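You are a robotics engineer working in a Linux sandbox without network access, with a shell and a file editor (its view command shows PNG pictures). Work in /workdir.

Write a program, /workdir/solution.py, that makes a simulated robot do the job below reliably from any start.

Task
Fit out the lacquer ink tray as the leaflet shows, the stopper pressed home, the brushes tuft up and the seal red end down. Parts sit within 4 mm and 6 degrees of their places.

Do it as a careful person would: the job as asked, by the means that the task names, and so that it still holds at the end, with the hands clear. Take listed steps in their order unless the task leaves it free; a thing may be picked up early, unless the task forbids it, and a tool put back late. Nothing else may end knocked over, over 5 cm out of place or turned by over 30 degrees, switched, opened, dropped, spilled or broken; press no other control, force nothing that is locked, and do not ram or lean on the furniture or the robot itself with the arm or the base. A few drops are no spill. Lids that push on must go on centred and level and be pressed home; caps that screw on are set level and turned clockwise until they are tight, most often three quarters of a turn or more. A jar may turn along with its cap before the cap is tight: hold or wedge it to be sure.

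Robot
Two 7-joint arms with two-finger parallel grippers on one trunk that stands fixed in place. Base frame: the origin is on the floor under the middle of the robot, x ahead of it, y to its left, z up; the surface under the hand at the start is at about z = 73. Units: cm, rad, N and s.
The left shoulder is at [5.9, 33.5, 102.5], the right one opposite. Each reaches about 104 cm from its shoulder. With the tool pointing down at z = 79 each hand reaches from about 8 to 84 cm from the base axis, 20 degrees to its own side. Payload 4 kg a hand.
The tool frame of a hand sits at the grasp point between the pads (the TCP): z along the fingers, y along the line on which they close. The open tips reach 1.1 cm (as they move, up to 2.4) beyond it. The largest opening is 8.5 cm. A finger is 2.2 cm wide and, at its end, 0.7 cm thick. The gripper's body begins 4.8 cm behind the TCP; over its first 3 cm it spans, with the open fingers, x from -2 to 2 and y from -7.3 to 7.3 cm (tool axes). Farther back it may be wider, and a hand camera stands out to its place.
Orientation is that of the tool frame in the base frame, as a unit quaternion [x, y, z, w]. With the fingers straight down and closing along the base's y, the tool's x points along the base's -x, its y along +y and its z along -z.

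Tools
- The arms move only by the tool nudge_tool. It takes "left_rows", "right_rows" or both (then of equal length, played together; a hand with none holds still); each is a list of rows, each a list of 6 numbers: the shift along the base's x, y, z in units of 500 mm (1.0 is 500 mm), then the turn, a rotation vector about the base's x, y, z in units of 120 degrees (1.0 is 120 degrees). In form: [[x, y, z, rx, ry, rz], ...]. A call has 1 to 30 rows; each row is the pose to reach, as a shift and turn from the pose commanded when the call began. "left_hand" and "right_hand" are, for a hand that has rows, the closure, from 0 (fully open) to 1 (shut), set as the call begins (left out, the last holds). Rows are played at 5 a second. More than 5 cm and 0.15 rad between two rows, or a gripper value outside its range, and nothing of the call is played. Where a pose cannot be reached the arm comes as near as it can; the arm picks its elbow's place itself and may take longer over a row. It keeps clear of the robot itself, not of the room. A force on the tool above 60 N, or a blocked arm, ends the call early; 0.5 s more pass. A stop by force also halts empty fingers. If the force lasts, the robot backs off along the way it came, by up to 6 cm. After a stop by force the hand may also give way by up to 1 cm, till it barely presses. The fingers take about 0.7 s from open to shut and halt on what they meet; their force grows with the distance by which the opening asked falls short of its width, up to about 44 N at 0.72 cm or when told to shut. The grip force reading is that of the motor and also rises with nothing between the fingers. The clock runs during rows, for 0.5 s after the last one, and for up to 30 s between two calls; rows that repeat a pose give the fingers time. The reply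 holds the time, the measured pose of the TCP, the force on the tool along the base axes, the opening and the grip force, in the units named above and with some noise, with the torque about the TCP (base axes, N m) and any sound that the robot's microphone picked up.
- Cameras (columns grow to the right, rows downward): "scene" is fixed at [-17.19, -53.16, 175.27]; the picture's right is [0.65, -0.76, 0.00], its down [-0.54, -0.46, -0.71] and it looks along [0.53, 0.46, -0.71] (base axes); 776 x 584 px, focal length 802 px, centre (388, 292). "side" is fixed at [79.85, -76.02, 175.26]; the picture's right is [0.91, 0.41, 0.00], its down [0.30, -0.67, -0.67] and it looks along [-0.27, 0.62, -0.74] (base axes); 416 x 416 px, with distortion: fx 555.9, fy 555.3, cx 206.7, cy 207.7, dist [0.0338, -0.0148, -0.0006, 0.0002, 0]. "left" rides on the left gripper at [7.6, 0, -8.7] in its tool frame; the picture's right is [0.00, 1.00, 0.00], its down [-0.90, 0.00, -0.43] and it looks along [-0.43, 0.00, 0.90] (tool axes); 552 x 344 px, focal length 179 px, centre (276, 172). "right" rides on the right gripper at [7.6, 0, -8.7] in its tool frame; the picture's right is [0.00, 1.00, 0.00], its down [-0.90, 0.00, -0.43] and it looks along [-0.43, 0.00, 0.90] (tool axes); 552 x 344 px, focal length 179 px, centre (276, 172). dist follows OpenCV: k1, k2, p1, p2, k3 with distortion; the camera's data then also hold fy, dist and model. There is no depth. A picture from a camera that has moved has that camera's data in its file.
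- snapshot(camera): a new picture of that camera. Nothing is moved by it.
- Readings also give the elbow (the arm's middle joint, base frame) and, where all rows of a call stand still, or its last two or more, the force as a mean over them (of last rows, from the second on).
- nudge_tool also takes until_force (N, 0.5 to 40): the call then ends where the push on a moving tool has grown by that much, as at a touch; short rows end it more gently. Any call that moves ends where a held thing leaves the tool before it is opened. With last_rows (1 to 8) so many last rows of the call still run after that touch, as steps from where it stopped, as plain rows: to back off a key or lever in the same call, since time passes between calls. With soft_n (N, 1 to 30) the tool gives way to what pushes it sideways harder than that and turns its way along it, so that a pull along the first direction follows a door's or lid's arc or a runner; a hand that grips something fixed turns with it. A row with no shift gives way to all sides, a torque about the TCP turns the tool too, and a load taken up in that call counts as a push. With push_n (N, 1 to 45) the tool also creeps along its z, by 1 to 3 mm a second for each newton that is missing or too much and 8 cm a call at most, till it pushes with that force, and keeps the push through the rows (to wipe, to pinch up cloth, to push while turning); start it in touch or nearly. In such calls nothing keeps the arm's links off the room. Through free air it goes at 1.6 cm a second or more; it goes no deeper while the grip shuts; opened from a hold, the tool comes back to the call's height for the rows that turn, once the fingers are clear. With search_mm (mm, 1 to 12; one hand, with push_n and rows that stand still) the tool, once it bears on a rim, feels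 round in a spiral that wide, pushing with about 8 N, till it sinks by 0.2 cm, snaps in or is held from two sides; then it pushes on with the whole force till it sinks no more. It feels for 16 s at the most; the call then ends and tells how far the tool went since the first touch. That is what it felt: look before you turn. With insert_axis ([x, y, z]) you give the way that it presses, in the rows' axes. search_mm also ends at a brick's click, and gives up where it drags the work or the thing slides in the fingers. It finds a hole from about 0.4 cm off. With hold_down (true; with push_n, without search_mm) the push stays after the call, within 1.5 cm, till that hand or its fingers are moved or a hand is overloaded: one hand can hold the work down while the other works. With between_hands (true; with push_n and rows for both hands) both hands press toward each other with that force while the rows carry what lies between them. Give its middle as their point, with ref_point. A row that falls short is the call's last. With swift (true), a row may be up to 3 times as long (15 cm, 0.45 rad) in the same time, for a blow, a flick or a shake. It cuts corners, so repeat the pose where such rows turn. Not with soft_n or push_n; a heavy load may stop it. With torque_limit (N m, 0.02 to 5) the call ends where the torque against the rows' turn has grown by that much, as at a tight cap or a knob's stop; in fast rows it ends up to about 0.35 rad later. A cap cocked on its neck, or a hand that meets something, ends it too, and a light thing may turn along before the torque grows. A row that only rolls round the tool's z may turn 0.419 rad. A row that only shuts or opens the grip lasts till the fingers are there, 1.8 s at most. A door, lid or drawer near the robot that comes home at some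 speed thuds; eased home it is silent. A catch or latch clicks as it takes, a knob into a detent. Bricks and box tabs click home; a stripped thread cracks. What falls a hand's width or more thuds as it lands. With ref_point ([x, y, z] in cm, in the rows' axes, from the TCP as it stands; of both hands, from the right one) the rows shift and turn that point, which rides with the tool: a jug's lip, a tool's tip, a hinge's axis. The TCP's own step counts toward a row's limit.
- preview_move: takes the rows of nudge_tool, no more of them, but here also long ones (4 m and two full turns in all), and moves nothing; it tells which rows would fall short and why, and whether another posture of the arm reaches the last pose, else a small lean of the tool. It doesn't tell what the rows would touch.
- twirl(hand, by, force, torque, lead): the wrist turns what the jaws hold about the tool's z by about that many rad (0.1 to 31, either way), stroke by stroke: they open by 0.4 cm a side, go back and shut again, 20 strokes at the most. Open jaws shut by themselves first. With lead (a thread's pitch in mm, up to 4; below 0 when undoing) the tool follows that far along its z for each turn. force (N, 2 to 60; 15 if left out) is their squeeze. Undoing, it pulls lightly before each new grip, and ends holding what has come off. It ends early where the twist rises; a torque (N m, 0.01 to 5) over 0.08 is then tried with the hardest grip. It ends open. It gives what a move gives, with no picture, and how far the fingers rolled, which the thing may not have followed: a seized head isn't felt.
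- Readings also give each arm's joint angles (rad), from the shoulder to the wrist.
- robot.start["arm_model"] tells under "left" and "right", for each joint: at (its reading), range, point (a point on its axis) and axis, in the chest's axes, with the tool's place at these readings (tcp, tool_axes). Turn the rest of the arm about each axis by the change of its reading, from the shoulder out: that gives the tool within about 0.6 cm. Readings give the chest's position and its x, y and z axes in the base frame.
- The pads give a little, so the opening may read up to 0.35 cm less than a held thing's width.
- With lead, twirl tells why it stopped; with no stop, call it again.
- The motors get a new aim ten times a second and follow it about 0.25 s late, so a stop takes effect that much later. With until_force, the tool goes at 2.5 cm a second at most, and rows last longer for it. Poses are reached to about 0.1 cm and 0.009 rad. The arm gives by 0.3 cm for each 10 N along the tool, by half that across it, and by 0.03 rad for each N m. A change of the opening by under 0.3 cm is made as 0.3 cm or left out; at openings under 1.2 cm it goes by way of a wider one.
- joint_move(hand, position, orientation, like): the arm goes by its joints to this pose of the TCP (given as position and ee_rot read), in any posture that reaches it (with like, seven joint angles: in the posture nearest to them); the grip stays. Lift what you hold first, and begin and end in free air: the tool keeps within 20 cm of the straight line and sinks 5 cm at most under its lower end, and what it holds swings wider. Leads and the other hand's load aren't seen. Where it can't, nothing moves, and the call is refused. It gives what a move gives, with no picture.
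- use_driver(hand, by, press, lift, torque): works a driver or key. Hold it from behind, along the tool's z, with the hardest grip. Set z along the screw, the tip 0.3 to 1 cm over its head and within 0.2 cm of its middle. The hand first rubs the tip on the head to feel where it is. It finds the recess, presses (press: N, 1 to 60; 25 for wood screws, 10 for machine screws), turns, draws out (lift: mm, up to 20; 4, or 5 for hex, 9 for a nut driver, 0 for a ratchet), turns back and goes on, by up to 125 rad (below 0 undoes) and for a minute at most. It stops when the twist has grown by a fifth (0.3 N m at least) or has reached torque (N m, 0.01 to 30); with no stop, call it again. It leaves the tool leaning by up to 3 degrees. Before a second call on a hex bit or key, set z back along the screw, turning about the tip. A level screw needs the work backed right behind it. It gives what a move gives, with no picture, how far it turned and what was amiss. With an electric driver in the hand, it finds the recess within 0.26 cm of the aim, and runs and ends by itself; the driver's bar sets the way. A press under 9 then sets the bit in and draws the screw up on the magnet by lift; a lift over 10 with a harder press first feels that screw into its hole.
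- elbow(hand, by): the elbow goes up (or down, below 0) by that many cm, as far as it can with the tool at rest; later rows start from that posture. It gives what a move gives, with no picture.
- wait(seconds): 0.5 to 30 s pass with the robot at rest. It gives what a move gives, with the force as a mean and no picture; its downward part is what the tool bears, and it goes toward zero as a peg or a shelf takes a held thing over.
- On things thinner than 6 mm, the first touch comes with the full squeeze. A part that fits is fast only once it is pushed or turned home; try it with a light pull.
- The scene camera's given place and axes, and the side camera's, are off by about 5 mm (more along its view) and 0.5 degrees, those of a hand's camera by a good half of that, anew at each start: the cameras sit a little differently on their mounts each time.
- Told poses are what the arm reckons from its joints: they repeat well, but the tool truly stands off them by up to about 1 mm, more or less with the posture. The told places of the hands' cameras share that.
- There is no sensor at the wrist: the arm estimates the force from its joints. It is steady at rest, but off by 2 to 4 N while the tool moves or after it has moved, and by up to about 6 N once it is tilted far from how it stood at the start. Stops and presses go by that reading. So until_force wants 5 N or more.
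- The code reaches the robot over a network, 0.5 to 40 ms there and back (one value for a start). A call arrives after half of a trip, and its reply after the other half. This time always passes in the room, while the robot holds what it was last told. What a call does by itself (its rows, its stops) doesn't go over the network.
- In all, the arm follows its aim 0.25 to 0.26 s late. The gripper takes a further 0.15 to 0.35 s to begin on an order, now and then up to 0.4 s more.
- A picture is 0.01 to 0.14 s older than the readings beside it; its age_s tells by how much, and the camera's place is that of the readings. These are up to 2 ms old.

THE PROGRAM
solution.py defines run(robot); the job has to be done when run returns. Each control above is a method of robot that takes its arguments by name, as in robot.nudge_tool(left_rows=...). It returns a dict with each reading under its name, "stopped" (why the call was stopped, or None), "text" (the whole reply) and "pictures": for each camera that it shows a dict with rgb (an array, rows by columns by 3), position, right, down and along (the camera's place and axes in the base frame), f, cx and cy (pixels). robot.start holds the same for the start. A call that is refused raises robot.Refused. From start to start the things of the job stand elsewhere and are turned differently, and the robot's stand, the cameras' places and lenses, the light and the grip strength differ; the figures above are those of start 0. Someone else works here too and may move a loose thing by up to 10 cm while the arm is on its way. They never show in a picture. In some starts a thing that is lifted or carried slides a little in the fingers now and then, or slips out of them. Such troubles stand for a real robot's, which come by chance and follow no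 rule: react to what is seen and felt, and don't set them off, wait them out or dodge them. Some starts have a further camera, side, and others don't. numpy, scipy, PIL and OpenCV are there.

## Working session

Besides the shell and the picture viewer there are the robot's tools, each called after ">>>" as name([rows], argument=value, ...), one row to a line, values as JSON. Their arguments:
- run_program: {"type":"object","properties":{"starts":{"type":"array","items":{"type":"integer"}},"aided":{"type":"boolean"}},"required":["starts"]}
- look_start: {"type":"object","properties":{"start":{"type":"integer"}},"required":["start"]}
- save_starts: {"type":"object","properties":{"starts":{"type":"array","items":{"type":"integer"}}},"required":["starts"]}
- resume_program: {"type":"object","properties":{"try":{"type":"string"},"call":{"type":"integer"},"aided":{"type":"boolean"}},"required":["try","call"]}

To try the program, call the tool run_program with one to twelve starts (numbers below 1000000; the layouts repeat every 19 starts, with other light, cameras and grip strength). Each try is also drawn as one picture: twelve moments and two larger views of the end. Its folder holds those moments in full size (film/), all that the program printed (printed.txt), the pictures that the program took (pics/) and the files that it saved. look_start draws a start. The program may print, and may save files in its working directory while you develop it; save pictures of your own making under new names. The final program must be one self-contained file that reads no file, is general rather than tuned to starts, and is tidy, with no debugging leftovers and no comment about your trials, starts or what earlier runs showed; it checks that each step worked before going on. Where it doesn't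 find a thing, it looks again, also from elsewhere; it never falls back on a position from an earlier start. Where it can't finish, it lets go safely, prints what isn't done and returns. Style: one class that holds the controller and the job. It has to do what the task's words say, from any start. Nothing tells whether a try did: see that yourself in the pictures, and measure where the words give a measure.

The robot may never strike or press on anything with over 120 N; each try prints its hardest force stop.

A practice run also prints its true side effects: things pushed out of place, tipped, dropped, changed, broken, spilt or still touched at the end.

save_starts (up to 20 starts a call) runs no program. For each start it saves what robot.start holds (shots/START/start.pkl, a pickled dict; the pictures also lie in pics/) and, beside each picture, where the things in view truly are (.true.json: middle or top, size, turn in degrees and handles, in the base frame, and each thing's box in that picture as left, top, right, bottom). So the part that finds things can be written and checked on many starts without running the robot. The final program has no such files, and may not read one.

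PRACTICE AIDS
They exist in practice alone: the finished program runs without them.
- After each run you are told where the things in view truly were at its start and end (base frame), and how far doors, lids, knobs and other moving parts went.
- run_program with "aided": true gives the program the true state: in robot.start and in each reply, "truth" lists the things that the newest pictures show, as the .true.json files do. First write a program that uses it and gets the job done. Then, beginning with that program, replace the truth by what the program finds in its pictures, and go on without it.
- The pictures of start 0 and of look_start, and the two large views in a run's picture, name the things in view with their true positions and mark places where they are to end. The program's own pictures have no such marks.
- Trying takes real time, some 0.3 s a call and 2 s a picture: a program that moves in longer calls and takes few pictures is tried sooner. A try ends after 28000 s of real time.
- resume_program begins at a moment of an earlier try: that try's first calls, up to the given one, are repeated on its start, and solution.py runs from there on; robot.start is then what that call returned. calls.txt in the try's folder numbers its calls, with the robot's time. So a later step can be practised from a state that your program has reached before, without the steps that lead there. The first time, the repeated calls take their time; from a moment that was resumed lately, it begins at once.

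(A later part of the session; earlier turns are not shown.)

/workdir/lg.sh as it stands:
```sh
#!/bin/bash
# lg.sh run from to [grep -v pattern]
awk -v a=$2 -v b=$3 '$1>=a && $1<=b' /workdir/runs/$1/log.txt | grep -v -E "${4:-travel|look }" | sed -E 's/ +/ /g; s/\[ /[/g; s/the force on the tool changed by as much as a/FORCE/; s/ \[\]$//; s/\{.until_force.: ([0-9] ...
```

```bash
cd /workdir; cat src/f_job.py
```

```text
# ------------------------------------------------------------------------------------- the job

# The leaflet's order. A name that comes again stands for a second look at that part.
STEPS = ["short divider", "long divider", "long divider", "inkstone", "rest", "pot", "dropper", "lid", "stopper",
         "dropper", "ink stick", "stand", "bamboo brush", "black brush", "red brush", "seal",
         "inkstone", "lid", "dropper", "stopper", "ink stick", "bamboo brush", "black brush", "red brush", "seal"]
HOVER, LOOK_GAP, PASSING_GAP = 3.0, 5.0, 2.6
SAFE_HEIGHT, TURNING_PLACE = 104.0, np.array([50.0, 25.0, 138.0])
PRESS_FORCE, SIDEWAYS_GIVE = 48.0, 0.012
PROBES = [(0.0, 0.0), (0.001, 0.0), (-0.1, 0.0), (0.1, 0.0), (0.0, 0.1), (0.0, -0.1), (-0.2, 0.0), (0.2, 0.0),
          (0.1, 0.1), (-0.1, -0.1), (0.1, -0.1), (-0.1, 0.1)]


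class InkTrayJob:
    """Drives the robot, keeps track of where everything is, and works through the leaflet.

    A step that goes wrong raises RuntimeError; the hand then lets go safely and the step begins anew.
    """

    def __init__(self, robot):
        self.robot, self.reading = robot, robot.start
        self.parts = kit()
        self.cameras = {hand: inverse(self.tool(hand)) @ view_of(robot.start["pictures"][hand]).pose for hand in SIDE}
        self.board_colours = {hand: np.array(BOARD_COLOUR) for hand in SIDE}
        self.views, self.survey_views, self.count = [], [], 0
        self.poses, self.since, self.missing, self.staged, self.done = {}, {}, set(), set(), set()
        self.board, self.fixed = None, [box((-50.0, 150.0), (-100.0, 100.0), (0.0, TABLE_HEIGHT + BOARD), "board")]
        self.ground = self.base = relief_of(self.fixed)
        self.hand, self.held, self.width, self.grasp, self.hold = "right", None, None, None, None
        self.handicaps = dict.fromkeys(SIDE, 0.0)

    # ---- moving

    def tool(self, hand=None):
        hand = hand or self.hand
        pose = shift(*self.reading[f"{hand}_position"])
        pose[:3, :3] = Rotation.from_quat(self.reading[f"{hand}_ee_rot"]).as_matrix()
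        return pose

    def at(self, pose, distance, rotation):
        """Whether the tool is within this distance and rotation of a pose."""
        return (abs(difference(self.tool(), pose)) < np.repeat([distance, rotation], 3)).all()

    def gap(self, hand=None):
        return self.reading[f"{hand or self.hand}_finger_gap"]

    def force(self):
        return np.array(self.reading[f"{self.hand}_force"])

    def command(self, control, **arguments):
        """Calls a control of the robot and makes sure that a held part is still there."""
        try:
            self.reading = getattr(self.robot, control)(**arguments)
        except self.robot.Refused as refusal:
            raise RuntimeError(f"the robot refused a move: {refusal}") from refusal
        if self.held:
            self.put(self.held, self.tool() @ self.hold)
            if self.gap() < self.width - 0.35 or "left the tool" in (self.reading["stopped"] or ""):
                self.missing.add(self.held)
                self.held = None
                raise RuntimeError("it slipped from the fingers")

    def play(self, poses, gap=None, **options):
        """Takes the working hand through these poses. Returns whether something stopped it."""
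        if gap is not None:
            options[f"{self.hand}_hand"] = float(np.clip(1 - gap / FULL_GAP, 0, 1))
        origin = self.tool()
        while len(poses):
            steps = np.array([difference(origin, pose) for pose in poses[:30]])
            count = int(np.cumprod(np.linalg.norm(steps[:, 3:], axis=1) < 2.8).sum())
            self.command("nudge_tool", **{f"{self.hand}_rows": (steps[:count] / ROW_UNITS).tolist()}, **options)
            if self.reading["stopped"]:
                return True
            origin, poses = poses[count - 1], poses[count:]
        return False

    def glide(self, goal, pace=1.5, **options):
        """Moves the tool straight to a pose. Returns whether something stopped it."""
        return self.play(paced(straight(self.tool(), goal), pace), **options)

    def trim(self, goal, slack):
        """Moves the tool to a nearby pose, until its tips or the foot of its load are within about the slack."""
        points = gripper_points(round(self.gap(), 1))[0]
        if self.held:
            corners = self.parts[self.held].corners
            points = carry(self.hold, corners[corners[:, 2] < 0.2])
        for allowed in slack * np.linspace(0.7, 1.4, 8):
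            errors = (carry(self.tool(), points) - carry(goal, points)) * (1.0, 1.0, 0.3)
            if np.linalg.norm(errors, axis=1).max() < allowed or self.glide(goal, until_force=9.0):
                break

    def grip(self, gap):
        self.play([self.tool()] * 2, gap)

    def sweep_to(self, goal, gap=None):
        """Takes the tool straight up, across above all things, and straight down. Returns whether it got there."""
        start, joints = self.tool(), np.array(self.reading[f"{self.hand}_joint angles"])
        routes, relief = [], widened(self.relief(), 1.2)
        for poses, righted, detour in sweeps(start, goal, np.array([45.0, 20.0 * SIDE[self.hand], 0.0])):
            poses[:, 2, 3] = self.safe_heights(relief, poses, max(self.gap(), gap or 0))
            angles, cost = postures(self.hand, poses[np.r_[0:400:14, -1]])
            if abs(np.diff(angles, axis=0)).max() < 0.9 and abs(angles[0, 6] - joints[6]) < 2.0:
                routes.append((cost[1:-1].max() + detour + righted * (3.0 if self.held else 0.3), poses))
        cost, poses = min(routes, key=lambda route: route[0], default=(np.inf, None))
        if cost == np.inf:
            return False
        pace = 3.5 if self.held else 4.5
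        if start[2, 3] < poses[0, 2, 3] - 0.3:
            self.glide(poses[0], pace)
        rows = paced(poses, pace)
        if goal[2, 3] < poses[-1, 2, 3] - 0.3:
            rows += [poses[-1], *paced(straight(poses[-1], goal), 2.5)]
        self.play(rows[:-1] + [goal], gap)
        return self.at(goal, 0.5, 0.04)

    def travel(self, goal, gap=None):
        """Brings the tool to a pose. Where rows do not lead there, the arm's joints first turn it high up."""
        if self.sweep_to(goal, gap):
            return
        wrist = TURNING_PLACE * (1.0, SIDE[self.hand], 1.0)
        before, after = (shift(*wrist) @ shift(*WRIST * pose[:3, 2] - pose[:3, 3]) @ pose
                         for pose in (self.tool(), goal))
        if not self.sweep_to(before):
            self.glide(shift(z=max(SAFE_HEIGHT - self.tool()[2, 3], 0.0)) @ self.tool(), 3.5)
        self.command("joint_move", hand=self.hand, position=after[:3, 3].tolist(),
                     orientation=Rotation.from_matrix(after[:3, :3]).as_quat().tolist(),
                     like=postures(self.hand, after)[0].tolist())
        if not self.sweep_to(goal, gap):
            self.handicaps[self.hand] += 1.5
            raise RuntimeError("the arm does not get there")

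    def safe_heights(self, relief, poses, gap):
        """The heights at which the tool and its load can pass through these poses: rising early, sinking late."""
        points = np.vstack(gripper_points(round(gap, 1))[1:])
        if self.held:
            points = np.vstack([points, carry(self.hold, self.parts[self.held].edges.points[::3])])
        some = np.r_[0:len(poses):6, len(poses) - 1]
        needed = poses[some, 2, 3] - headroom(relief, carry(np.float32(poses[some]), points)) + 1.2
        way = np.r_[0, np.linalg.norm(np.diff(poses[:, :2, 3], axis=0), axis=1).cumsum()]
        ramps = needed - 0.6 * np.maximum(abs(way[:, None] - way[some]) - 6.0, 0)
        return np.maximum(ramps.max(1), poses[:, 2, 3])

    def use(self, hand):
        """Makes this hand the working one, with the other out of its way."""
        if hand != self.hand:
            self.park()
            self.hand = hand

    def park(self):
        self.visit(upright(50.0, 46.0 * SIDE[self.hand], 100.0), spread=180)

    def visit(self, goal, gap=None, spread=30):
        """Travels to a pose, turned by up to the spread or leaning forward where that suits the arm."""
        turns = np.array([(yaw, lean) for yaw in range(-spread, spread + 1, 10) for lean in (0, 10, 20, 30)])
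        goals = stepped(goal, [difference(np.eye(4), turn("y", -lean) @ turn("z", yaw)) for yaw, lean in turns])
        self.travel(goals[(self.discomfort(self.hand, goals) + ((turns / (spread, 30)) ** 2).sum(1) / 2).argmin()], gap)

    def discomfort(self, hand, tools):
        """How awkward each pose of the tool is for this arm, coming from where it stands."""
        lean = np.degrees(np.arccos(np.clip(-tools[..., 2, 2], -1, 1)))
        wrists = tools[..., :3, 3] - WRIST * tools[..., :3, 2]
        usable = ((lean < MAX_LEAN) & (np.minimum(tools[..., 1, 3] * SIDE[hand], wrists[..., 1] * SIDE[hand]) > -22)
                  & (np.hypot(wrists[..., 0], wrists[..., 1]) > 26))
        result = np.full(lean.shape, np.inf)
        if usable.any():
            angles, cost = postures(hand, tools[usable])
            travel = 0.1 * abs(angles[:, 6] - self.reading[f"{hand}_joint angles"][6]) + 0.4 * (hand != self.hand)
            result[usable] = cost + travel + 0.5 * (lean[usable] / 45) ** 2 + self.handicaps[hand]
        return result

    def choose(self, tools, cost):
        """The best of these poses of the tool for either hand; that hand becomes the working one."""
        above = shift(z=12.0) @ tools
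        costs = np.array([cost + self.discomfort(hand, tools) + 2 * np.isinf(self.discomfort(hand, above))
                          for hand in SIDE])
        if costs.min() == np.inf:
            raise RuntimeError("no hand gets near it")
        hand, index = np.unravel_index(costs.argmin(), costs.shape)
        self.use(list(SIDE)[hand])
        return tools[index]

    # ---- knowing what is where

    def look(self, hand=None):
        """Takes a picture with a hand's camera, by default that of the working hand."""
        hand = hand or self.hand
        view = view_of(self.robot.snapshot(camera=hand)["pictures"][hand])
        view.hand, view.gap, view.tool, view.number = hand, self.gap(hand), self.tool(hand), self.count
        view.pose = view.tool @ self.cameras[hand]
        self.count += 1
        if self.held:
            self.since[self.held] = view.number
        else:
            self.views = self.views[-9:] + [view]
        return view

    def lay_board(self, pose):
        """Notes the board's pose, and the heights of all that is fixed."""
        self.board, self.fixed = pose, placed(pose, ground_solids() + fixture_solids())
        self.ground = relief_of(self.fixed + placed(pose, [CLUTTER]))
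        self.base = relief_of(placed(pose, ground_solids() + [RACK_BASE]))

    def riders(self, name):
        """All that is seated in a thing, directly or not."""
        seated = [other for other in self.done if self.parts[other].host == name]
        return seated + [rider for other in seated for rider in self.riders(other)]

    def put(self, name, pose):
        """Notes a thing's pose; what is seated in it goes along."""
        for rider in self.riders(name):
            self.poses[rider] = pose @ inverse(self.poses[name]) @ self.poses[rider]
        self.poses[name] = pose

    def model(self, name):
        """What a thing looks like; one that has gone missing has taken along what is seated in it."""
        part = self.parts[name]
        solids = [solid for rider in self.riders(name)
                  for solid in placed(inverse(self.poses[name]) @ self.poses[rider], self.parts[rider].solids)]
        if name not in self.missing or not solids:
            return part
        return SimpleNamespace(**{**vars(part), **vars(model_of(part.solids + solids, 0.7))})

    def relief(self, without=None):
        """The heights of everything but what is held, and one more thing."""
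        omitted = {other for name in (without, self.held) if name for other in (name, *self.riders(name))}
        return relief_of([solid for name, pose in self.poses.items() if name not in omitted
                          for solid in placed(pose, self.parts[name].solids)], self.ground)

    def floors(self, name):
        """The lowest and the highest surface on which the thing might lie."""
        if name == "tray":
            return self.base, self.base
        fixtures = [] if "brush" in name else self.fixed
        low = relief_of(fixtures + placed(self.poses["tray"], self.parts["tray"].solids[:1]), self.base)
        return widened(low, -0.3), widened(self.relief(without=name), 0.2)

    def sights(self, name, views):
        """What these views tell about one thing, with all others drawn where they are known to be."""
        sights, model = [], self.model(name)
        lost = self.missing.difference(self.riders(name))
        omitted = {name}.union(lost, *map(self.riders, lost))
        for view in views:
            gripper = gripper_solids(view.gap)[:9] + ([FINGER_SHADE] if view.gap < 1.25 else [])
            scene = {"gripper": (view.tool, gripper), len(self.fixed): (np.eye(4), self.fixed)}
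            scene.update({other: (pose, self.parts[other].solids) for other, pose in self.poses.items()
                          if other not in omitted and self.since[other] <= view.number})
            for key, (pose, solids) in scene.items():
                relative = inverse(view.pose) @ pose
                if key not in view.layers or (abs(view.layers[key][0] - relative) > (0.003, 0.003, 0.003, 0.08)).any():
                    view.layers[key] = relative, render(view, placed(pose, solids))
            sights.append(sight_of(view, [view.layers[key][1] for key in scene], model, self.board_colours[view.hand]))
        return sights

    def recent(self, name):
        """The views taken since the thing last moved, the newest last."""
        views = {view.number: view for view in self.survey_views + self.views}
        return [views[number] for number in sorted(views) if number >= self.since.get(name, 0)]

    def find(self, name, views, area, count=10):
        """Searches an area in these views for a thing. Returns its likeliest pose and the support for that."""
        part, sights, floors = self.model(name), self.sights(name, views), self.floors(name)
        trials = []
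        for attitude in part.attitudes:
            spin = len(part.symmetries) > 4 and abs(attitude[2, 2]) > 0.9
            yaws = [0] if spin else np.arange(0, 360, 6 if part.size.max() > 12 else 12)
            yaws = np.arange(-132, -45, 6) if name == "tray" else yaws
            trials += seeds(sights, part, [turn("z", yaw) @ laid(part, attitude) for yaw in yaws], floors[0], area,
                            count // 2 if trials else count)

        def promise(pose):
            totals = judge(clearest(sights, part, pose, 4), part, pose)
            usual = abs(abs(pose[2, 2]) - abs(part.attitudes[0][2, 2])) < 0.1
< truncated lines 275-558 >
...           self.grip(plan.gap)
        self.trim(above, 0.2)
        idle = self.force()[2]
        if not self.glide(plan.tool, until_force=8.0) and self.force()[2] < idle + 6.0:
            self.trim(plan.tool, 0.14)
        if self.tool()[2, 3] > plan.tool[2, 3] + 0.25 or self.force()[2] > idle + 10.0:
            raise RuntimeError("the fingers met something on their way down")
        off = difference(np.eye(4), inverse(self.tool()) @ plan.tool)
        self.since[name] = self.count
        self.missing.add(name)
        self.clasp(width - 0.35, width + 0.35 if plan.skew[0, 0] == 1 else plan.gap - 0.2)
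        self.missing.discard(name)
        self.held, self.width = name, round(self.gap(), 1)
        self.hold = self.grasp = rigid(off * (1, 0, 1, 0, 1, 0)) @ inverse(plan.grasp)
        self.glide(shift(z=1.5) @ self.tool(), 0.8)
        if self.gap() > width + 0.1 and len(self.parts[name].symmetries) <= 4:
            raise RuntimeError("it sits askew in the fingers")

    def clasp(self, least, most):
        """Shuts the fingers, and opens them again unless they halt between these openings."""
        gap = self.gap()
        self.grip(0.0)
        if not least < self.gap() < most:
            self.grip(gap)
            raise RuntimeError("the fingers did not close on it")

    def meeting(self, name, taker):
        """Where to hold the part for the other hand, and the grasp with which that can take it and seat it."""
        part, seat = self.parts[name], self.seat(name)
        width = part.pinches[0].width
        grasps = np.array([shift(x, 0.0, part.size[2] + fingertip(width) - 1.0) @ DOWN @ turn("z", flip)
                           for x in np.arange(-4.0, 4.1, 0.5) for flip in (0, 180)])
        cost = fit_at(site_of(self.relief(), placed(seat, part.solids)), seat @ grasps, width, 0.0)[0]
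        cost += self.discomfort(taker, seat @ grasps) + part.heft * abs(grasps[:, 0, 3])
        giver = placed(inverse(self.hold), gripper_solids(PASSING_GAP))
        points = np.vstack(gripper_points(PASSING_GAP)[1:])
        cost += [np.inf if clearance(carry(grasp, points), giver).min() < 1.5 else 0.0 for grasp in grasps]
        poses = np.array([shift(x, 0.0, 99.0) @ turn("z", yaw) @ turn("x", roll)
                          for x in (45.0, 55.0) for yaw in range(0, 360, 15) for roll in (-45, 45)])
        tools = poses @ inverse(self.hold)
        cost = cost + self.discomfort(taker, poses[:, None] @ grasps)
        cost += (self.discomfort(self.hand, tools) + 20 * SIDE[self.hand] * tools[:, 1, 2])[:, None]
        if cost.min() == np.inf:
            raise RuntimeError("the other hand cannot take it")
        place, grasp = np.unravel_index(cost.argmin(), cost.shape)
        return tools[place], grasps[grasp]

    def pass_over(self, name):
        """Passes a part that is held by its top and bottom to the other hand, which takes it by its sides."""
        giver, (taker,) = self.hand, set(SIDE) - {self.hand}
        place, grasp = self.meeting(name, taker)
        self.travel(place)
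        self.sight_load(self.look())
        tool, width = self.poses[name] @ grasp, self.parts[name].pinches[0].width
        self.hand, self.held, keeper = taker, None, giver
        try:
            self.travel(tool @ shift(z=-10.0), PASSING_GAP)
            self.glide(tool, until_force=8.0)
            self.trim(tool, 0.14)
            self.clasp(width - 0.35, width + 0.35)
            off = difference(np.eye(4), inverse(self.tool()) @ tool)
            self.hold = self.grasp = rigid(off * (1, 0, 1, 0, 1, 0)) @ inverse(grasp)
            self.hand, self.width, keeper = giver, round(self.gap(), 1), taker
            self.grip(PASSING_GAP)
        finally:
            self.glide(self.tool() @ shift(z=-10.0))
            self.use(keeper)
            self.held = name

    def sight_load(self, view, touched=False):
        """Corrects the held part's pose by this view."""
        part, pose, sights = self.parts[self.held], view.tool @ self.grasp, self.sights(self.held, [view])
        pads = carry(view.tool, np.array([0.0, 0.0, fingertip(self.width) - 0.8]))
        if pose[2, 2] * part.size[2] > 10.0:
            pose, leave = footed(view, part, pose, touched), 0.01
        else:
            pose, leave = slipped(sights[0], part, pose, pads, touched), 0.06
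        stiffness = springs([leave, 0.05, leave, 0.4, 0.05 if part.tall else 2.0, 0.4], view.tool[:3, :3])
        self.put(self.held, align(sights, part, pose, stiffness, (3, 2, 2), about=carry(inverse(pose), pads)))
        self.grasp, self.hold = inverse(view.tool) @ pose, inverse(view.tool) @ self.poses[self.held]

    def gain(self, name, view, poses):
        """How much better this view bears out the second pose than the first, for a thing with all that is in it."""
        totals = np.zeros((2, 4))
        for each in (name, *self.riders(name)):
            sights, place = self.sights(each, [view]), inverse(self.poses[name]) @ self.poses[each]
            totals += [judge(sights, self.parts[each], pose @ place) for pose in poses]
        return quality(totals[1], trust=12.0) - quality(totals[0], trust=12.0)

    def sight_seat(self, name, view):
        """A part's seat as this view shows it. The noted pose of its host is corrected as well."""
        part = self.parts[name]
        host, pose, sights = self.parts[part.host], self.poses[part.host], self.sights(part.host, [view])
        moved = polish(sights, host, pose, leeway(host, 0.4) * (1, 1, 0.03, 0.03, 0.03, 1), rounds=6)
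        stiffness = springs([0.3, 0.3, 0.05, 0.25, 0.25, 2.0])
        rivals = [align(sights, host, each, stiffness, (3, 2, 2), about=part.seat[:3, 3])
                  for each in (pose, flat(moved, pose[2, 3]))]
        fits = [quality(judge(sights, host, rival), trust=12.0) for rival in rivals]
        if max(fits) < GLIMPSED:
            self.missing.update((part.host, "tray"))
            raise RuntimeError(f"the {part.host} is not in its place")
        seen = rivals[int(fits[1] > fits[0] + 0.05 and self.gain(part.host, view, rivals) > 0.02)]
        self.put(part.host, flat(seen, pose[2, 3]))
        return seen @ part.seat

    def insert(self, name):
        """Sets the held part into its seat: aims by sight, then lowers it by touch until it is in its guides.

        The foot of a tall part is first seen from where it shows clear of its hole. Sight leaves open how far off
        that foot is; a touch on the rim tells that, too.
        """
        part, placing = self.parts[name], self.placing([self.seat(name)], self.parts[name].allowance + 0.5)
        seat, across = self.seat(name), np.eye(4)

        def aim(height):
            return shift(z=height) @ across @ seat @ placing.symmetry @ inverse(self.hold)

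        self.travel(aim(part.depth + 2.5))
        ray = (self.tool() @ (self.cameras[self.hand] - self.hold))[:3, 3]
        standoff = np.clip(0.5 + part.tall * (part.size[0] + 0.2) * ray[2] / np.hypot(*ray[:2]), 0.8, 2.2)
        for count, (x, y) in enumerate(PROBES):
            for height in (0.3,) if count else (standoff, 0.3):
                view = self.look()
                self.sight_load(view, touched=count > 0)
                seat = self.sight_seat(name, view)
                across = shift(*(flat(view.tool, 0.0)[:3, :2] @ (x, y)))
                self.trim(aim(part.depth + height), min(height / 5, 0.16))
            site = site_of(self.relief(), placed(seat, part.solids))
            _, gap, drop = fit_at(site, aim(0.0)[None], self.width, 9.0)[:, 0]
            touched = self.glide(aim(min(drop, part.allowance) or -0.6), 0.5, until_force=6.0)
            height = self.tool()[2, 3] - aim(0.0)[2, 3]
            if not touched or height < part.snug or part.depth <= 0.5 and count >= 2:
                return self.release(gap)
            if height > (part.depth / 2 if part.tall else part.depth + 0.25):
                way = ray / ray[2] if part.tall else np.array([0.0, 0.0, 1.0])
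                self.grasp = self.hold = shift(*(part.depth - height) * way @ self.tool()[:3, :3]) @ self.hold
            self.glide(shift(z=standoff) @ self.tool())
        self.missing.update((part.host, "tray"))
        raise RuntimeError("it does not go in")

    def set_down(self, places):
        """Sets the held part down on the board, at the best of these places."""
        placing = self.placing(places, 0.8)
        tool = placing.target @ placing.symmetry
        self.travel(shift(z=2.0) @ tool @ inverse(self.hold))
        self.sight_load(self.look())
        self.trim(shift(z=1.0) @ tool @ inverse(self.hold), 0.3)
        self.glide(shift(z=placing.drop or -1.2) @ tool @ inverse(self.hold), 0.5, until_force=6.0)
        self.release(placing.gap)

    def release(self, gap):
        self.since[self.held], self.held = self.count, None
        self.grip(gap)
        self.glide(shift(z=HOVER + 0.5) @ self.tool())

    def let_go(self):
        """Frees the hand after a step went wrong. A held part goes onto the bare board, or else straight down."""
        with contextlib.suppress(RuntimeError):
            self.glide(shift(z=2.0 if self.held else HOVER) @ self.tool())
            if self.held:
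                self.set_down(self.resting_places(self.held, np.inf))
        with contextlib.suppress(RuntimeError):
            if self.held:
                self.glide(shift(z=-20.0) @ self.tool(), until_force=6.0)
                self.release(self.width + 1.0)

    def press(self, name):
        """Presses a part home with the shut fingers in small steps that keep the push straight, then eases off."""
        top = carry(self.poses[name], np.r_[0.0, 0.0, self.parts[name].size[2]])
        tools = np.array([upright(*top, yaw) @ shift(z=-fingertip(0.0)) for yaw in range(0, 360, 15)])
        tool = self.choose(tools, fit_at(site_of(self.relief(without=name), []), tools, 0.0, 0.0)[0])
        self.travel(shift(z=1.5) @ tool, 0.0)
        self.trim(shift(z=0.8) @ tool, 0.12)
        idle = self.force()
        self.glide(shift(z=-0.6) @ tool, 0.5, until_force=7.0)
        spot, way, home = self.tool()[:3, 3], np.zeros(3), False
        for _ in range(18):
            push, snapped = self.force() - idle, "snap" in self.reading["text"]
            if home or push[2] > PRESS_FORCE or self.tool()[2, 3] < tool[2, 3] - 0.9:
                break
            step = np.r_[(spot - self.tool()[:3, 3] + SIDEWAYS_GIVE * push)[:2], -0.2]
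            self.play([shift(*step) @ self.tool()] * 3)
            way, home = way + step, snapped
        self.glide(shift(*-way + (0.0, 0.0, 0.3)) @ self.tool(), 0.2)
        self.glide(shift(z=HOVER + 1.0) @ self.tool())
        if not home and push[2] < PRESS_FORCE:
            raise RuntimeError("it does not take the push")

    def misfit(self, name, pose, seat):
        """How far a part at this pose is from a seat, where 1 is as far as it may be."""
        part = self.parts[name]
        points = np.array([np.zeros(3), part.middle * (0, 0, 1)])
        off = np.linalg.norm(carry(pose, points) - carry(seat, points), axis=1).max()
        if len(part.symmetries) > 4:
            return max(off / 0.4, angle(pose[:3, 2], seat[:3, 2]) / 6)
        turns = [np.linalg.norm(difference(seat, pose @ symmetry)[3:]) for symmetry in part.symmetries]
        return max(off / 0.4, np.degrees(min(turns)) / 6)

    def seated(self, name, view):
        """Whether this view shows a part in its seat, the right way round."""
        part, seat = self.parts[name], self.sight_seat(name, view)
        sights = self.sights(name, [view])
        floors = np.full(RELIEF_SHAPE, seat[2, 3], np.float32), self.floors(name)[1]
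        snug = polish(sights, part, seat, np.array([part.play, part.play, 0.001, 0.001, 0.001, 0.001]) / 2, rounds=6)
        loose = polish(sights, part, seat, leeway(part, 0.4), floors)
        rivals = [align(sights, part, snug, springs([part.play, part.play, 0.04, 0.3, 0.3, 2.0]), (3, 2, 2)),
                  align(sights, part, loose, springs([0.2] * 3 + [3] * 3), (2, 2))]
        fits = [quality(judge(sights, part, rival)) for rival in rivals]
        pose = rivals[int(fits[1] > fits[0] + 0.15)]
        twin, clear = likeliest(sights, part, pose)
        pose = twin if clear else pose
        if max(fits) < GLIMPSED or self.misfit(name, pose, seat) > 0.8:
            return False
        self.put(name, pose)
        return True

    def sits(self, name, view):
        """Whether a part is in its seat. A brush may lean along the view, so it is looked at from the side too."""
        return self.seated(name, view) and ("brush" not in name or self.seated(name, self.peek(name, [view])))

    # ---- the leaflet's steps

    def move(self, name):
        """Takes a part to its seat, or first to a place where it is easier to take. Returns whether it is seated."""
        plan = self.approach(name)
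        self.take(name, plan)
        if plan.pinch.passing:
            self.pass_over(name)
        elif np.linalg.norm((plan.target - self.seat(name))[:3, 3]) > 1.5:
            self.set_down([plan.target])
            self.staged.add(name)
            return False
        self.insert(name)
        return self.sits(name, self.look())

    def attempt(self, name):
        """One go at a step, or a second look at one that is done. Returns whether the part is then in its seat."""
        for host in ("tray", self.parts[name].host):
            if host in self.missing:
                self.locate(host)
        if name in self.done and self.seated(name, self.peek(name)):
            return True
        self.done.discard(name)
        self.locate(name)
        near = self.misfit(name, self.poses[name], self.seat(name)) < 1.2
        if not (near and self.sits(name, self.views[-1]) or self.move(name)):
            return False
        if name == "stopper":
            self.press(name)
            return self.seated(name, self.peek(name))
        return True

    def fit(self, name):
        """Brings a part into its seat, trying again where that goes wrong."""
        trouble = "it does not stay in its seat"
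        for _ in range(8):
            try:
                if self.attempt(name):
                    self.done.add(name)
                    self.handicaps = dict.fromkeys(SIDE, 0.0)
                    return
            except (RuntimeError, ValueError) as error:
                trouble = error
                self.let_go()
        raise RuntimeError(f"{name}: {trouble}")

    def run(self):
        try:
            self.survey()
            for name in STEPS:
                self.fit(name)
        except RuntimeError as error:
            print(f"Stopped ({error}).")
        with contextlib.suppress(RuntimeError):
            self.park()
        undone = [name for name in dict.fromkeys(STEPS) if name not in self.done]
        print("Not done: " + ", ".join(undone) if undone else "The ink tray is fitted out.")


def run(robot):
    InkTrayJob(robot).run()
```

```bash
cd /workdir; sed -n 272,562p src/f_job.py
```

```text
        def promise(pose):
            totals = judge(clearest(sights, part, pose, 4), part, pose)
            usual = abs(abs(pose[2, 2]) - abs(part.attitudes[0][2, 2])) < 0.1
            level = np.allclose(levelled(part, pose), pose, atol=0.01)
            return merit(totals) / (totals[1] + totals[3] + 20) ** 0.75 * (0.7 + 0.15 * usual + 0.15 * level)

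        trials = [polish(clearest(sights, part, pose, 2), part, pose, leeway(part, 0.7), floors, True, 3)
                  for pose in trials]
        best = max((settle(clearest(sights, part, pose, 4), part, pose, 0.4, floors)
                    for pose in sorted(trials, key=promise)[-(count + 2) // 3:]), key=promise)
        return best, judge(clearest(sights, part, best, 4), part, best)

    def overlook(self, hand, yaw=0.0):
        """Looks down on this hand's half of the board from four places."""
        self.use(hand)
        views = []
        for outward, ahead in ((28, 0), (28, 15), (12, 15), (10, 0)):
            self.visit(self.board @ upright(-SIDE[hand] * outward, ahead, 24.0, 90 + yaw), FULL_GAP)
            views.append(self.look())
        return views

    def find_tray(self):
        """Finds the tray from where the hands stand, or else from further places."""
        views, places = [self.look(hand) for hand in SIDE], [(45.0, -12.0), (65.0, -5.0), (55.0, -30.0)]
        while True:
            pose, totals = self.find("tray", views, ((25, 85), (-35, 35)))
            if quality(totals) > SEEN:
                return flat(pose, TABLE_HEIGHT + BOARD)
            if not places:
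                raise RuntimeError("the tray is not to be seen")
            self.use("left")
            self.use("right")
            self.visit(upright(*places.pop(0), 102.0))
            views.append(self.look())

    def correct_camera(self, views):
        """Learns the working camera's true place and its colours from these views of the board."""
        self.cameras[self.hand] = calibrate(views, self.cameras[self.hand])
        for view in views:
            view.pose = view.tool @ self.cameras[self.hand]
        self.board_colours[self.hand] = np.median(np.vstack(
            [sight.view.colours[::2, ::2][sight.expected == 1] for sight in self.sights("tray", views)]), 0)
        for view in views:
            view.features = None

    def discover(self, names):
        """Finds these parts in turn in the survey's views. Returns how much of the pictures they explain together."""
        self.poses = {name: pose for name, pose in self.poses.items() if name not in names}
        self.missing.difference_update(names)
        explained = 0.0
        for name in names:
            self.poses[name], totals = self.find(name, self.survey_views, self.board_area())
            self.since[name], explained = 0, explained + merit(totals)
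            if quality(totals) < GLIMPSED:
                self.missing.add(name)
        return explained

    def survey(self):
        """Finds the tray, corrects both cameras, and finds all the parts. One divider can pass for the other."""
        self.poses["tray"], self.since["tray"] = self.find_tray(), 0
        self.lay_board(self.poses["tray"])
        for hand in SIDE:
            views = self.overlook(hand)
            self.visit(self.board @ upright(0.0, -3.0, 12.0, 90 + 170 * SIDE[hand]))
            views.append(self.look())
            self.correct_camera(views)
            self.survey_views += views
        pose = settle(self.sights("tray", self.survey_views), self.parts["tray"], self.board, 0.5, self.floors("tray"))
        self.poses["tray"] = flat(pose, self.board[2, 3])
        self.lay_board(self.poses["tray"])
        self.discover(list(self.parts)[1:])
        self.discover(max(itertools.permutations(("short divider", "long divider")), key=self.discover))
        for name in sorted(self.missing):
            self.locate(name)

    def board_area(self):
        return around(carry(self.board, np.array([2.5, 4.0, 0.0])), 22.0, 38.0)

    def peek(self, name, earlier=(), wide=False):
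        """Looks at a thing, or widely at the ground round it, from a telling side unlike the earlier views."""
        part, pose, relief = self.parts[name], self.poses[name], self.relief(without=name)
        if wide:
            pose = shift(z=self.board[2, 3] - carry(pose, part.middle)[2]) @ pose
        target, aspects = carry(pose, part.middle), pose[:3, :3] @ part.aspects.T
        options = [(yaw, rise, lean, stretch) for yaw in range(0, 360, 15) for rise in (25, 40, 55, 70)
                   for lean in (0, 20, 40) if -30 < 65 - rise - lean < 16 for stretch in (1.0, 1.25, 1.6, 2.0, 2.6)]
        tools = np.array([upright(0, 0, 0, yaw, lean) for yaw, _, lean, _ in options])
        ways = np.array([-(turn("z", yaw) @ turn("y", rise))[:3, 0] for yaw, rise, _, _ in options])
        stretches = np.array(options)[:, 3]
        eyes = ways * stretches[:, None] * (22.0 if wide else max(9.0, 0.75 * part.size.max()))
        tools[:, :3, 3] = target + eyes - carry(tools, self.cameras["left"][:3, 3])
        cost = 3 * np.log(stretches) - (4 * ways[:, 2] if wide else 3 * (ways @ aspects).max(1))
        local = carry(inverse(tools @ self.cameras["left"]) @ pose, part.edges.points[::7])
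        cost += 8 * ((abs(local[..., :2] / local[..., 2:] - (0.0, -0.3)) > (1.3, 0.6)).any(-1)).mean(-1)
        cost += sum(2 * (ways @ unit(view.pose[:3, 3] - target)) ** 6 for view in earlier)
        cost += 4 * (headroom(widened(relief, 0.3), target + np.linspace(0.1, 1, 30)[:, None] * eyes[:, None]) < 0)
        points = carry(np.float32(tools), np.vstack(gripper_points(LOOK_GAP)[1:]))
        cost[headroom(widened(self.relief(), 1.5), points) < (6.0 if wide else 1.5)] = np.inf
        self.travel(self.choose(tools, cost), LOOK_GAP)
        return self.look()

    def nearest(self, name, count):
        """The sights of the newest view and of the nearest other ones that were taken since a thing last moved."""
        *older, newest = self.recent(name)
        middle = carry(self.poses[name], self.parts[name].middle)
        older = [view for view in older if angle(middle - view.pose[:3, 3], view.pose[:3, 2]) < 42]
        older.sort(key=lambda view: np.linalg.norm(middle - view.pose[:3, 3]))
        return self.sights(name, [newest, *older[:count - 1]])

    def track(self, name):
        """Fits a thing anew with the newest view. Returns whether that shows it, at its place or moved from it."""
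        part, pose, floors, sights = self.parts[name], self.poses[name], self.floors(name), self.nearest(name, 3)
        found, _ = self.find(name, [sights[0].view], around(carry(pose, part.middle), 11.0, 11.0), 3)
        guesses = [pose, found] if 0.4 < apart(part, pose, found) < 1.5 else [pose]
        if part.size.max() < 3.0:
            spot = shift(*carry(pose, part.middle)[:2], pose[2, 3])
            guesses += [spot @ turn("z", yaw) @ laid(part, part.attitudes[0]) for yaw in range(0, 360, 45)]
            guesses += [spot @ laid(part, attitude) for attitude in part.attitudes[1:]]
        guesses = [polish(sights, part, each, leeway(part, 0.3), floors, True, 4) for each in guesses]
        pose = settle(sights, part, fittest(sights, part, guesses), 0.3, floors)
        seen = fittest(sights[:1], part, [settle(sights[:1], part, pose, 0.5, floors), found])
        nudged = align(sights[:1], part, pose, springs([0.1] * 3 + [0.5] * 3))
        joint, alone = (judge(sights[:1], part, each) for each in (nudged, seen))
        if not (borne_out(joint) or borne_out(alone)):
            return False
        if (quality(alone) > quality(joint) + 0.15 or not borne_out(joint)) and apart(part, pose, seen) > 0.3:
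            pose, self.since[name] = seen, sights[0].view.number
        twins = (pose @ np.array([np.eye(4), *part.twins])[:, None] @ part.symmetries).reshape(-1, 4, 4)
        self.put(name, twins[(twins * self.poses[name])[:, :3, :3].sum((1, 2)).argmax()])
        return True

    def search(self, name, earlier_searches):
        """Looks for a missing thing: at first round its last place, then all over the board from changing sides."""
        self.since[name] = max(self.since[name], self.count - 1)
        if not earlier_searches:
            self.peek(name, [self.peek(name, wide=True)], wide=True)
            area = around(carry(self.poses[name], self.parts[name].middle), 14.0, 14.0)
            pose, totals = self.find(name, self.recent(name), area)
        if earlier_searches or quality(totals) < SEEN:
            for hand in SIDE:
                self.overlook(hand, (0.0, 60.0, -60.0)[earlier_searches % 3])
            pose, totals = self.find(name, self.recent(name), self.board_area())
        if quality(totals) > GLIMPSED:
            self.put(name, pose)
            self.missing.discard(name)

    def resolve(self, name, trust=0.0):
        """Chooses among a thing's pose and its twins. Returns whether the choice is clear."""
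        pose, clear = likeliest(self.nearest(name, 3), self.parts[name], self.poses[name], trust)
        self.put(name, pose)
        return clear

    def locate(self, name):
        """Looks at a thing from close by, from several sides if need be, until its pose is beyond doubt."""
        views, searches = [], 0
        while name not in self.missing or searches < 3:
            if name in self.missing:
                self.search(name, searches)
                views, searches = [], searches + 1
                continue
            views.append(self.peek(name, views or self.views[-1:]))
            if not self.track(name):
                self.missing.add(name)
            elif self.resolve(name) or len(views) == 3:
                return
        raise RuntimeError(f"the {name} is not to be found")

    # ---- planning

    def seat(self, name):
        return self.poses[self.parts[name].host] @ self.parts[name].seat

    def transfer(self, name, source, target, allowance=0.0, skew=np.eye(4)):
        """The best way to take a part at one pose and let go of it at another, or up to the allowance above.

        With a skew the fingers come turned, to reach further or to find room, and the part follows as they shut.
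        """
        part, relief = self.parts[name], self.relief(without=name)
        frames = [squared(part, pose) @ part.symmetries for pose in (source, target)]
        sites, allowances = [site_of(relief, placed(pose, part.solids)) for pose in (source, target)], (0.1, allowance)
        best = None
        for pinch, hand in itertools.product(part.pinches, SIDE):
            grasps, own = grasps_of(part, pinch)
            pads = shift(z=fingertip(pinch.width) - 0.7)
            skews = pads @ skew @ inverse(pads), np.eye(4)
            ends = [self.discomfort(hand, poses @ grasps[:, grasps.shape[1] // 2, None] @ each)
                    for poses, each in zip(frames, skews)]
            turns, places = np.nonzero(np.isfinite(own + sum(table.min(1) for table in ends)[:, None]))
            grasps, own, ends = grasps[turns, places], own[turns, places], [table[turns] for table in ends]
            for table, poses, each, site, drop in zip(ends, frames, skews, sites, allowances):
                tips = carry(np.float32(grasps @ each), gripper_points(pinch.width)[0]).reshape(-1, 3)
                room = headroom(site.shut, carry(np.float32(poses), tips).reshape(len(poses), len(own), 16, 3))
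                table[room.T < 0.12 - drop] = np.inf

            def examine(end, rows, columns):
                tools = frames[end][columns] @ grasps[rows] @ skews[end]
                cost, gaps, _ = fit_at(sites[end], tools, pinch.width, allowances[end])
                beyond = np.isinf(postures(hand, tools)[1] + postures(hand, shift(z=HOVER) @ tools)[1])
                return np.where(beyond, np.inf, cost), gaps, tools

            found = cheapest(own, ends, lambda *index: examine(*index)[0], best.cost if best else np.inf)
            if found:
                cost, row, columns = found
                _, (gap,), (tool,) = examine(0, [row], columns[:1])
                best = SimpleNamespace(cost=cost, hand=hand, tool=tool, gap=gap, pinch=pinch, grasp=grasps[row],
                                       target=target, allowance=allowance, skew=skew)
        return best

    def resting_places(self, name, slenderness=6.0):
        """Poses on the bare board, well clear of all else, in which a part can be set down and is not too slender."""
        part, relief = self.parts[name], self.relief(without=name)
        room = CELL * cv2.distanceTransform(np.uint8(abs(relief - self.board[2, 3]) < 0.05), cv2.DIST_L2, 5)
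        spot = RELIEF_ORIGIN + CELL * np.array(np.unravel_index(room.argmax(), room.shape))
        attitudes = {tuple(np.round((attitude @ twin)[2, :3], 1) + 0.0): attitude @ twin
                     for twin in (*part.twins, np.eye(4)) for attitude in part.attitudes}
        poses = [shift(*spot, self.board[2, 3]) @ turn("z", yaw) @ laid(part, attitude)
                 for attitude in attitudes.values() if abs(attitude[2, :3]) @ part.size < slenderness * part.size.min()
                 for yaw in range(0, 360, 45)]
        return [pose for pose in poses if headroom(relief, carry(pose, part.edges.points)) > -0.05]

    def plan(self, name):
        """The next transfer of a part: into its seat, or to a place from which it can be taken in a better way."""
        source, seat, allowance = self.poses[name], self.seat(name), self.parts[name].allowance
        rolls = [turn("x", roll) for roll in (0, -8, 8, -16, 16)]
        direct = next(filter(None, (self.transfer(name, source, seat, allowance, roll) for roll in rolls)), None)
        if direct and (direct.cost < 6.5 or name in self.staged):
            return direct
        stages = []
        for place in self.resting_places(name):
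            onward = self.transfer(name, place, seat, allowance)
            if onward or angle(place[2, :3], source[2, :3]) < 35:
                stages.append((onward.cost if onward else np.inf, place))
        stages.sort(key=lambda stage: stage[0])
        for skew in [turn("z", twist) for twist in (0, -20, 20, -35, 35)] + rolls[1:]:
            for cost, place in stages:
                if direct and direct.cost < cost + 1.5:
                    break
                first = self.transfer(name, source, place, 0.0, skew)
                if first and not (direct and direct.cost < first.cost + 1.5):
                    return first
            if direct:
                return direct
        raise RuntimeError("the fingers cannot take it where it lies")

    def placing(self, targets, allowance):
        """The best of these poses for the part as it is held, with the opening and the height for letting go."""
        part, relief, options = self.parts[self.held], self.relief(), []
        for target in targets:
            tools = target @ part.symmetries @ inverse(self.hold)
            cost, gaps, drops = fit_at(site_of(relief, placed(target, part.solids)), tools, self.width, allowance)
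            cost += self.discomfort(self.hand, tools)
            best = cost.argmin()
            options.append(SimpleNamespace(cost=cost[best], target=target, symmetry=part.symmetries[best],
                                           gap=gaps[best], drop=drops[best]))
        if not options or min(option.cost for option in options) == np.inf:
            raise RuntimeError("it cannot be set down as it is held")
        return min(options, key=lambda option: option.cost)

    # ---- handling

    def approach(self, name):
        """Brings the open hand over a part, and plans anew until a look from there bears the plan out."""
        plan = self.plan(name)
        for count in range(5):
            before = self.poses[name]
            self.use(plan.hand)
            self.travel(shift(z=HOVER) @ plan.tool, plan.gap)
            self.look()
            if not self.track(name):
                self.missing.add(name)
            if name in self.missing or apart(self.parts[name], before, self.poses[name]) > 0.8:
                self.locate(name)
                plan = self.plan(name)
                continue
            self.resolve(name, CLEAR)
            plan = self.transfer(name, self.poses[name], plan.target, plan.allowance, plan.skew) or self.plan(name)
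            if plan.hand == self.hand and (count or self.at(shift(z=HOVER) @ plan.tool, 0.7, 0.1)):
                return plan
        raise RuntimeError("it does not stay in its place")

    def take(self, name, plan):
        """Grips a part as planned and lifts it a little."""
        above, width = shift(z=HOVER) @ plan.tool, plan.pinch.width
        if not self.at(above, 0.7, 0.1):
            self.travel(above, plan.gap)
        if abs(self.gap() - plan.gap) > 0.3:
            self.grip(plan.gap)
        self.trim(above, 0.2)
        idle = self.force()[2]
        if not self.glide(plan.tool, until_force=8.0) and self.force()[2] < idle + 6.0:
            self.trim(plan.tool, 0.14)
```

```bash
cd /workdir; cat src/e_planner.py; W=190 ./lg.sh 020_start73 615 700 "XXXX"
```

```text
# ----------------------------------------------------------------------------------- planning

MAX_LEAN, FULL_GAP = 65.0, 8.52
CAMERA_PLACE = np.array([7.6, 0.0, -10.0])
ROW_UNITS = np.repeat([50.0, np.radians(120)], 3)


@functools.lru_cache(maxsize=None)
def gripper_points(gap):
    """Points on the pads' ends, on the whole fingers, and on the body of the gripper."""
    solids = gripper_solids(gap)
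    pads = np.vstack([solid.corners for solid in solids[:2]])
    fingers = [solid.corners for solid in solids[:8]] + [edge_points([solid], 0.5).points for solid in solids[:6]]
    fingers += [edge_points([solid], 0.9).points for solid in solids[6:8]]
    body = [solid.corners for solid in solids[8:]] + [face_points(solids[6:], 1.3).points]
    body = np.vstack(body)
    return np.float32(pads[pads[:, 2] > 0]), np.float32(np.vstack(fingers)), np.float32(body[body[:, 2] < -4.7])


def grasps_of(part, pinch):
    """Poses of the tool in the part's frame, by direction and by place, and how insecure each hold is."""
    low, high = np.array([(pinch.xs[k], 0.0, pinch.zs[k]) for k in (0, 1)])
    xs, zs = (np.linspace(a - 1.05, b + 1.05, 2 * round((b - a + 2.1) / 0.3) + 1) if b - a < 4
              else np.linspace(a, b, 17) for a, b in (pinch.xs, pinch.zs))
    places = np.array([(x, 0.0, z) for x in xs for z in zs])
    flips = (0, 180) if len(part.symmetries) % 2 else (0,)
    turns = np.array([turn("y", pitch) @ turn("z", flip) for pitch in range(0, 360, 15) for flip in flips])
    tools = rigid(np.c_[places, 0 * places]) @ turns[:, None] @ shift(z=1.1 - fingertip(pinch.width))
    contacts = np.clip(places, low, high)
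    x, _, z = np.moveaxis((contacts - places) @ turns[:, :3, :3], -1, 0)
    bite = np.min([1.1 - abs(x), 1.1 - z, (1.8 - abs(x) - z) / np.sqrt(2)], 0)
    lever = np.linalg.norm(carry(pinch.frame, contacts) - part.balance, axis=1)
    cost = 0.6 / np.maximum(bite, 0.1) ** 2 + part.heft * lever
    pad = tools[..., 2, :] @ np.c_[gripper_solids(pinch.width)[0].corners, np.ones(12)].T
    cost[(bite < 0.3) | (pad.min(-1) < pinch.span[0]) | (pad.max(-1) > pinch.span[1])] = np.inf
    clarity = (unit(carry(pinch.frame @ turns, CAMERA_PLACE)) @ part.aspects.T).max(1)
    cost += 2.0 * (clarity.max() - clarity)[:, None]
    return pinch.frame @ tools, cost


def site_of(relief, solids):
    """The reliefs, with their margins, that the gripper must clear where these solids lie."""
    whole = relief_of(solids, relief)
    return SimpleNamespace(shut=widened(relief, 0.1), open=widened(whole, 0.1), body=widened(whole, 0.7),
                           near=widened(relief, 0.5), far=widened(relief, 1.5))


def fit_at(site, tools, width, allowance):
    """For each pose of the tool at a site: how cramped it is, the best opening, and how far it must stay up."""
    tools, options = np.float32(tools), []
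    shut = carry(tools, gripper_points(width)[1])
    for slack, cost in ((1.6, 0.0), (0.7, 0.6)):
        gap = float(np.clip(width + slack, 1.4, FULL_GAP))
        fingers, body = (carry(tools, points) for points in gripper_points(gap)[1:])
        drop = np.max([0.12 - headroom(site.shut, shut), 0.12 - headroom(site.open, fingers),
                       0.6 - headroom(site.body, body), np.zeros(len(tools))], 0)
        cost += (0.8 * (headroom(site.near, fingers) + drop < 0) + 0.8 * (headroom(site.far, body) + drop < 1.2)
                 + 0.5 * (drop > 0) + 2.5 * drop)
        options.append([np.where(drop > allowance, np.inf, cost), np.full(len(tools), gap), drop])
    return np.where(options[0][0] <= options[1][0], *options)


def cheapest(own, ends, examine, limit):
    """The row of least cost and its best column at each end, or None if it costs more than the limit.

    The tables of the ends hold lower bounds; examine(end, rows, columns) gives what is still to be added.
    """
    checked = [np.zeros(table.shape, bool) for table in ends]
    for batch in itertools.count(20, 10):
        totals = own + sum(table.min(1) for table in ends)
        rows = np.argsort(totals)[:batch]
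        rows = rows[totals[rows] < limit]
        if not len(rows):
            return None
        columns = [table[rows].argmin(1) for table in ends]
        fresh = [~marks[rows, picks] for marks, picks in zip(checked, columns)]
        if not any(flags[0] for flags in fresh):
            return totals[rows[0]], rows[0], [picks[0] for picks in columns]
        for end, flags in enumerate(fresh):
            if flags.any():
                index = rows[flags], columns[end][flags]
                ends[end][index] += examine(end, *index)
                checked[end][index] = True


def straight(start, end):
    """Closely spaced poses from one to another."""
    return stepped(start, np.linspace(0, 1, 400)[:, None] * difference(start, end))


def sweeps(start, end, home):
    """The ways from one pose to another, each with how much of a detour it is.

    They turn either way round: as the tool leans, or upright in between, or also drawn toward a home place.
    """
    shares = np.linspace(0, 1, 400)[:, None]
    relative = Rotation.from_matrix(end[:3, :3] @ start[:3, :3].T)
    yaw = 2 * np.arctan2(*relative.as_quat(canonical=True)[2:])
    swing = (Rotation.from_rotvec([0, 0, -yaw]) * relative).as_rotvec()
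    shifts, bulge = shares * (end - start)[:3, 3], np.clip(4 * np.minimum(shares, 1 - shares), 0, 1)
    for total in (yaw, yaw - np.copysign(2 * np.pi, yaw)):
        turns = Rotation.from_rotvec(shares * (0, 0, total)) * Rotation.from_rotvec(shares * swing)
        axes = turns.apply(start[:3, 2])
        righting = unit(np.cross(axes, (0, 0, -1))) * np.arccos(np.clip(-axes[:, 2:], -1, 1))
        for righted, drawn in ((0, 0.0), (0, 0.4), (1, 0.0), (1, 0.4)):
            steps = np.c_[shifts + drawn * bulge * (home - start[:3, 3] - shifts) * (1, 1, 0),
                          (Rotation.from_rotvec(righted * bulge * righting) * turns).as_rotvec()]
            yield stepped(start, steps), righted, drawn + 0.05 * abs(total)


def paced(poses, pace):
    """Rows along closely spaced poses, at most the pace apart, and closer at both ends."""
    turns = Rotation.from_matrix(poses[:, :3, :3])
    lengths = np.maximum(np.linalg.norm(np.diff(poses[:, :3, 3], axis=0), axis=1) / pace,
                         (turns[1:] * turns[:-1].inv()).magnitude() / 0.12).cumsum()
    middles = np.arange(int(lengths[-1] + 3) if lengths[-1] > 0.5 else 1) + 0.5
    marks = np.minimum(np.minimum(middles, middles[::-1]) / 2, 1).cumsum()
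    return list(poses[1:][np.searchsorted(lengths, lengths[-1] * marks[:-1] / marks[-1])]) + [poses[-1]]
 615 trim 0.06 2 0 -4 -1 -1 0 1
 617 nudge r u6 [52.5 -3.8 84.39] F [0.4, -0.7, 0.7] gap 0.97 37.0 the force on the tool changed by as much as w
 617 sunk to [-0.04 -0.01 0.01]
 620 look 84 move r
 620 seat [0.8 0.8] [-0.07 0.04 -0.01] [-0.09 0.02 -0.19] err [0.03 0.08 0.02] yaw 0.3 tilt 0.0/0
 620 seated black brush True [0.55 0.63] misfit 0.09 err [0.02 0.08 -0. ] yaw 0.0 tilt 0.1/0
 626 travel r [51.75 -9.45 91.05] [-0.09 -0.33 -0.94] miss [0.03 -0.01 0.06] [2. 1. -4.] q [0.57 0.8 -0.07 1.16 0.27 1.46 0.62] [0.51 1.53 0.44] c 0.0
 626 look 85 peek r
 626 seat [0.84 0.84] [0.04 -0.02 0. ] [-0.02 -0.04 -0.26] err [0.08 0.07 0.02] yaw 0.1 tilt 0.0/0
 626 seated black brush True [0.6 0.63] misfit 0.27 err [-0.01 0. 0.03] yaw 0.0 tilt 0.2/0
 626 === attempt red brush
 635 travel r [64.73 -27.19 89.97] [0.17 0.62 -0.77] miss [-0.03 -0. -0.05] [2. -2. 0.] q [-0.09 0.79 0.27 1.42 -0.98 1.21 -1.04] [-0.44 0.94 -1.38] c 0.0
 635 look 86 peek r
 635 track red brush True [0.7 0.72 0.7 0.72 0.72] err [0.03 -0.01 0.06] yaw 0.0 tilt 0.1/0
 635 resolve red brush True err [0.03 -0.01 0.06] yaw 0.0 tilt 0.1/0
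 640 travel r [65.38 -27.62 84.97] [-0.25 0.43 -0.87] miss [-0.01 -0. -0.01] [-2. 3. 1.] q [-0.04 1.11 0.24 0.79 -0.61 1.64 -0.78] [-0.1 1.55 -1.01] c 0.0
 640 look 87 approach r
 640 track red brush True [0.69 0.71 0.69 0.71 0.71] err [0.02 0.01 0.04] yaw 0.0 tilt 0.0/0
 640 resolve red brush True err [0.02 0.01 0.04] yaw 0.0 tilt 0.0/0
 640 take red brush right cost 1.3 lean 30 gap 2.4000000000000004 grasp [-0.7 0. 7.66] [0.5 0. -0.87] err [0.02 0.01 0.04] yaw 0.0 tilt 0.0/0
 640 trim 0.20 0 -2 2 -3 -1 4 1
 644 nudge r u8 [65.3 -27.58 81.89] F [-0.6, -1.6, 0.6] gap 2.43 0.0
 644 trim 0.14 0 7 -2 6 -1 4 1
 646 held 0.8 38.1 [-1.1, -0.6, 0.5]
 651 nudge r {} [51.69 -16.67 93.72] F [-0.1, -1.1, 0.4] gap 0.0 26.9 the held thing left the tool; the commanded p [('heard', 'thud')]
 651 !! sound thud
 651 !! FAIL red brush it slipped from the fingers
 653 === attempt red brush
 653 !! search red brush 0
 653 !! no sweep red brush 
 653 from [51.72 -16.63 96.69] [-0.39 -0.31 -0.87] [0.449, 0.88, 0.07, 0.874, 0.093, 1.892, 0.291] to [46.99 -12.75 91.12] [0.24 -0.24 -0.94]
 653 !! no sweep red brush 
 653 from [51.72 -16.63 96.69] [-0.39 -0.31 -0.87] [0.449, 0.88, 0.07, 0.874, 0.093, 1.892, 0.291] to [37.94 -34.68 111.19] [-0.39 -0.31 -0.87]
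 659 joint r {} [57.52 -32.47 108.88] F [-1.2, 0.2, 1.9] gap 0.0 26.9
 664 travel r [46.99 -12.75 91.12] [0.24 -0.24 -0.94] miss [0.02 0.01 -0.01] [0. 1. -6.] q [0.24 0.57 -0.67 1.77 0.8 1.09 1.08] [0.78 1.08 1.09] c 0.0
 664 look 88 peek r
 673 travel r [56.97 -18.74 91.12] [-0.33 0.09 -0.94] miss [-0.02 0.05 0.06] [4. 2. 2.] q [0.1 0.89 -0.19 0.99 -0.02 1.58 -0.51] [0.14 1.59 -0.61] c 0.0
 673 look 89 peek r
 673 find red brush 2 q 0.65 m 49 err [0.04 0.04 -0.01] yaw 0.0 tilt 90.0/90
 677 travel r [40.87 -16.56 80.04] [-0.09 0.33 -0.94] miss [-0. 0.01 -0.05] [-1. -0. 1.] q [0.04 0.61 -0.16 2.06 -0.5 0.56 -1.05] [-0.36 0.53 -1.19] c 0.1
 677 look 90 peek r
 677 track red brush True [0.64 0.63 0.64 0.63 0.63] err [-0.09 -0.01 -0.02] yaw 0.0 tilt 90.0/90
 677 resolve red brush True err [-0.09 -0.01 -0.02] yaw 0.0 tilt 90.0/90
 677 !! FAIL red brush the fingers cannot take it where it lies
 692 === attempt red brush
 699 travel r [42.92 -23.97 80.2 ] [0.17 -0.62 -0.77] miss [0.04 -0.05 -0.02] [1. 1. 0.] q [0.44 0.83 -0.42 1.93 1. 1.17 0.27] [1.03 1.21 0.25] c 0.0
 699 look 91 peek r
 699 track red brush True [0.72 0.68 0.72 0.68 0.68] err [-0.04 0.04 -0.05] yaw 0.0 tilt 90.0/90
 699 resolve red brush True err [-0.04 0.04 -0.05] yaw 0.0 tilt 90.0/90
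 699 !! FAIL red brush the fingers cannot take it where it lies
```

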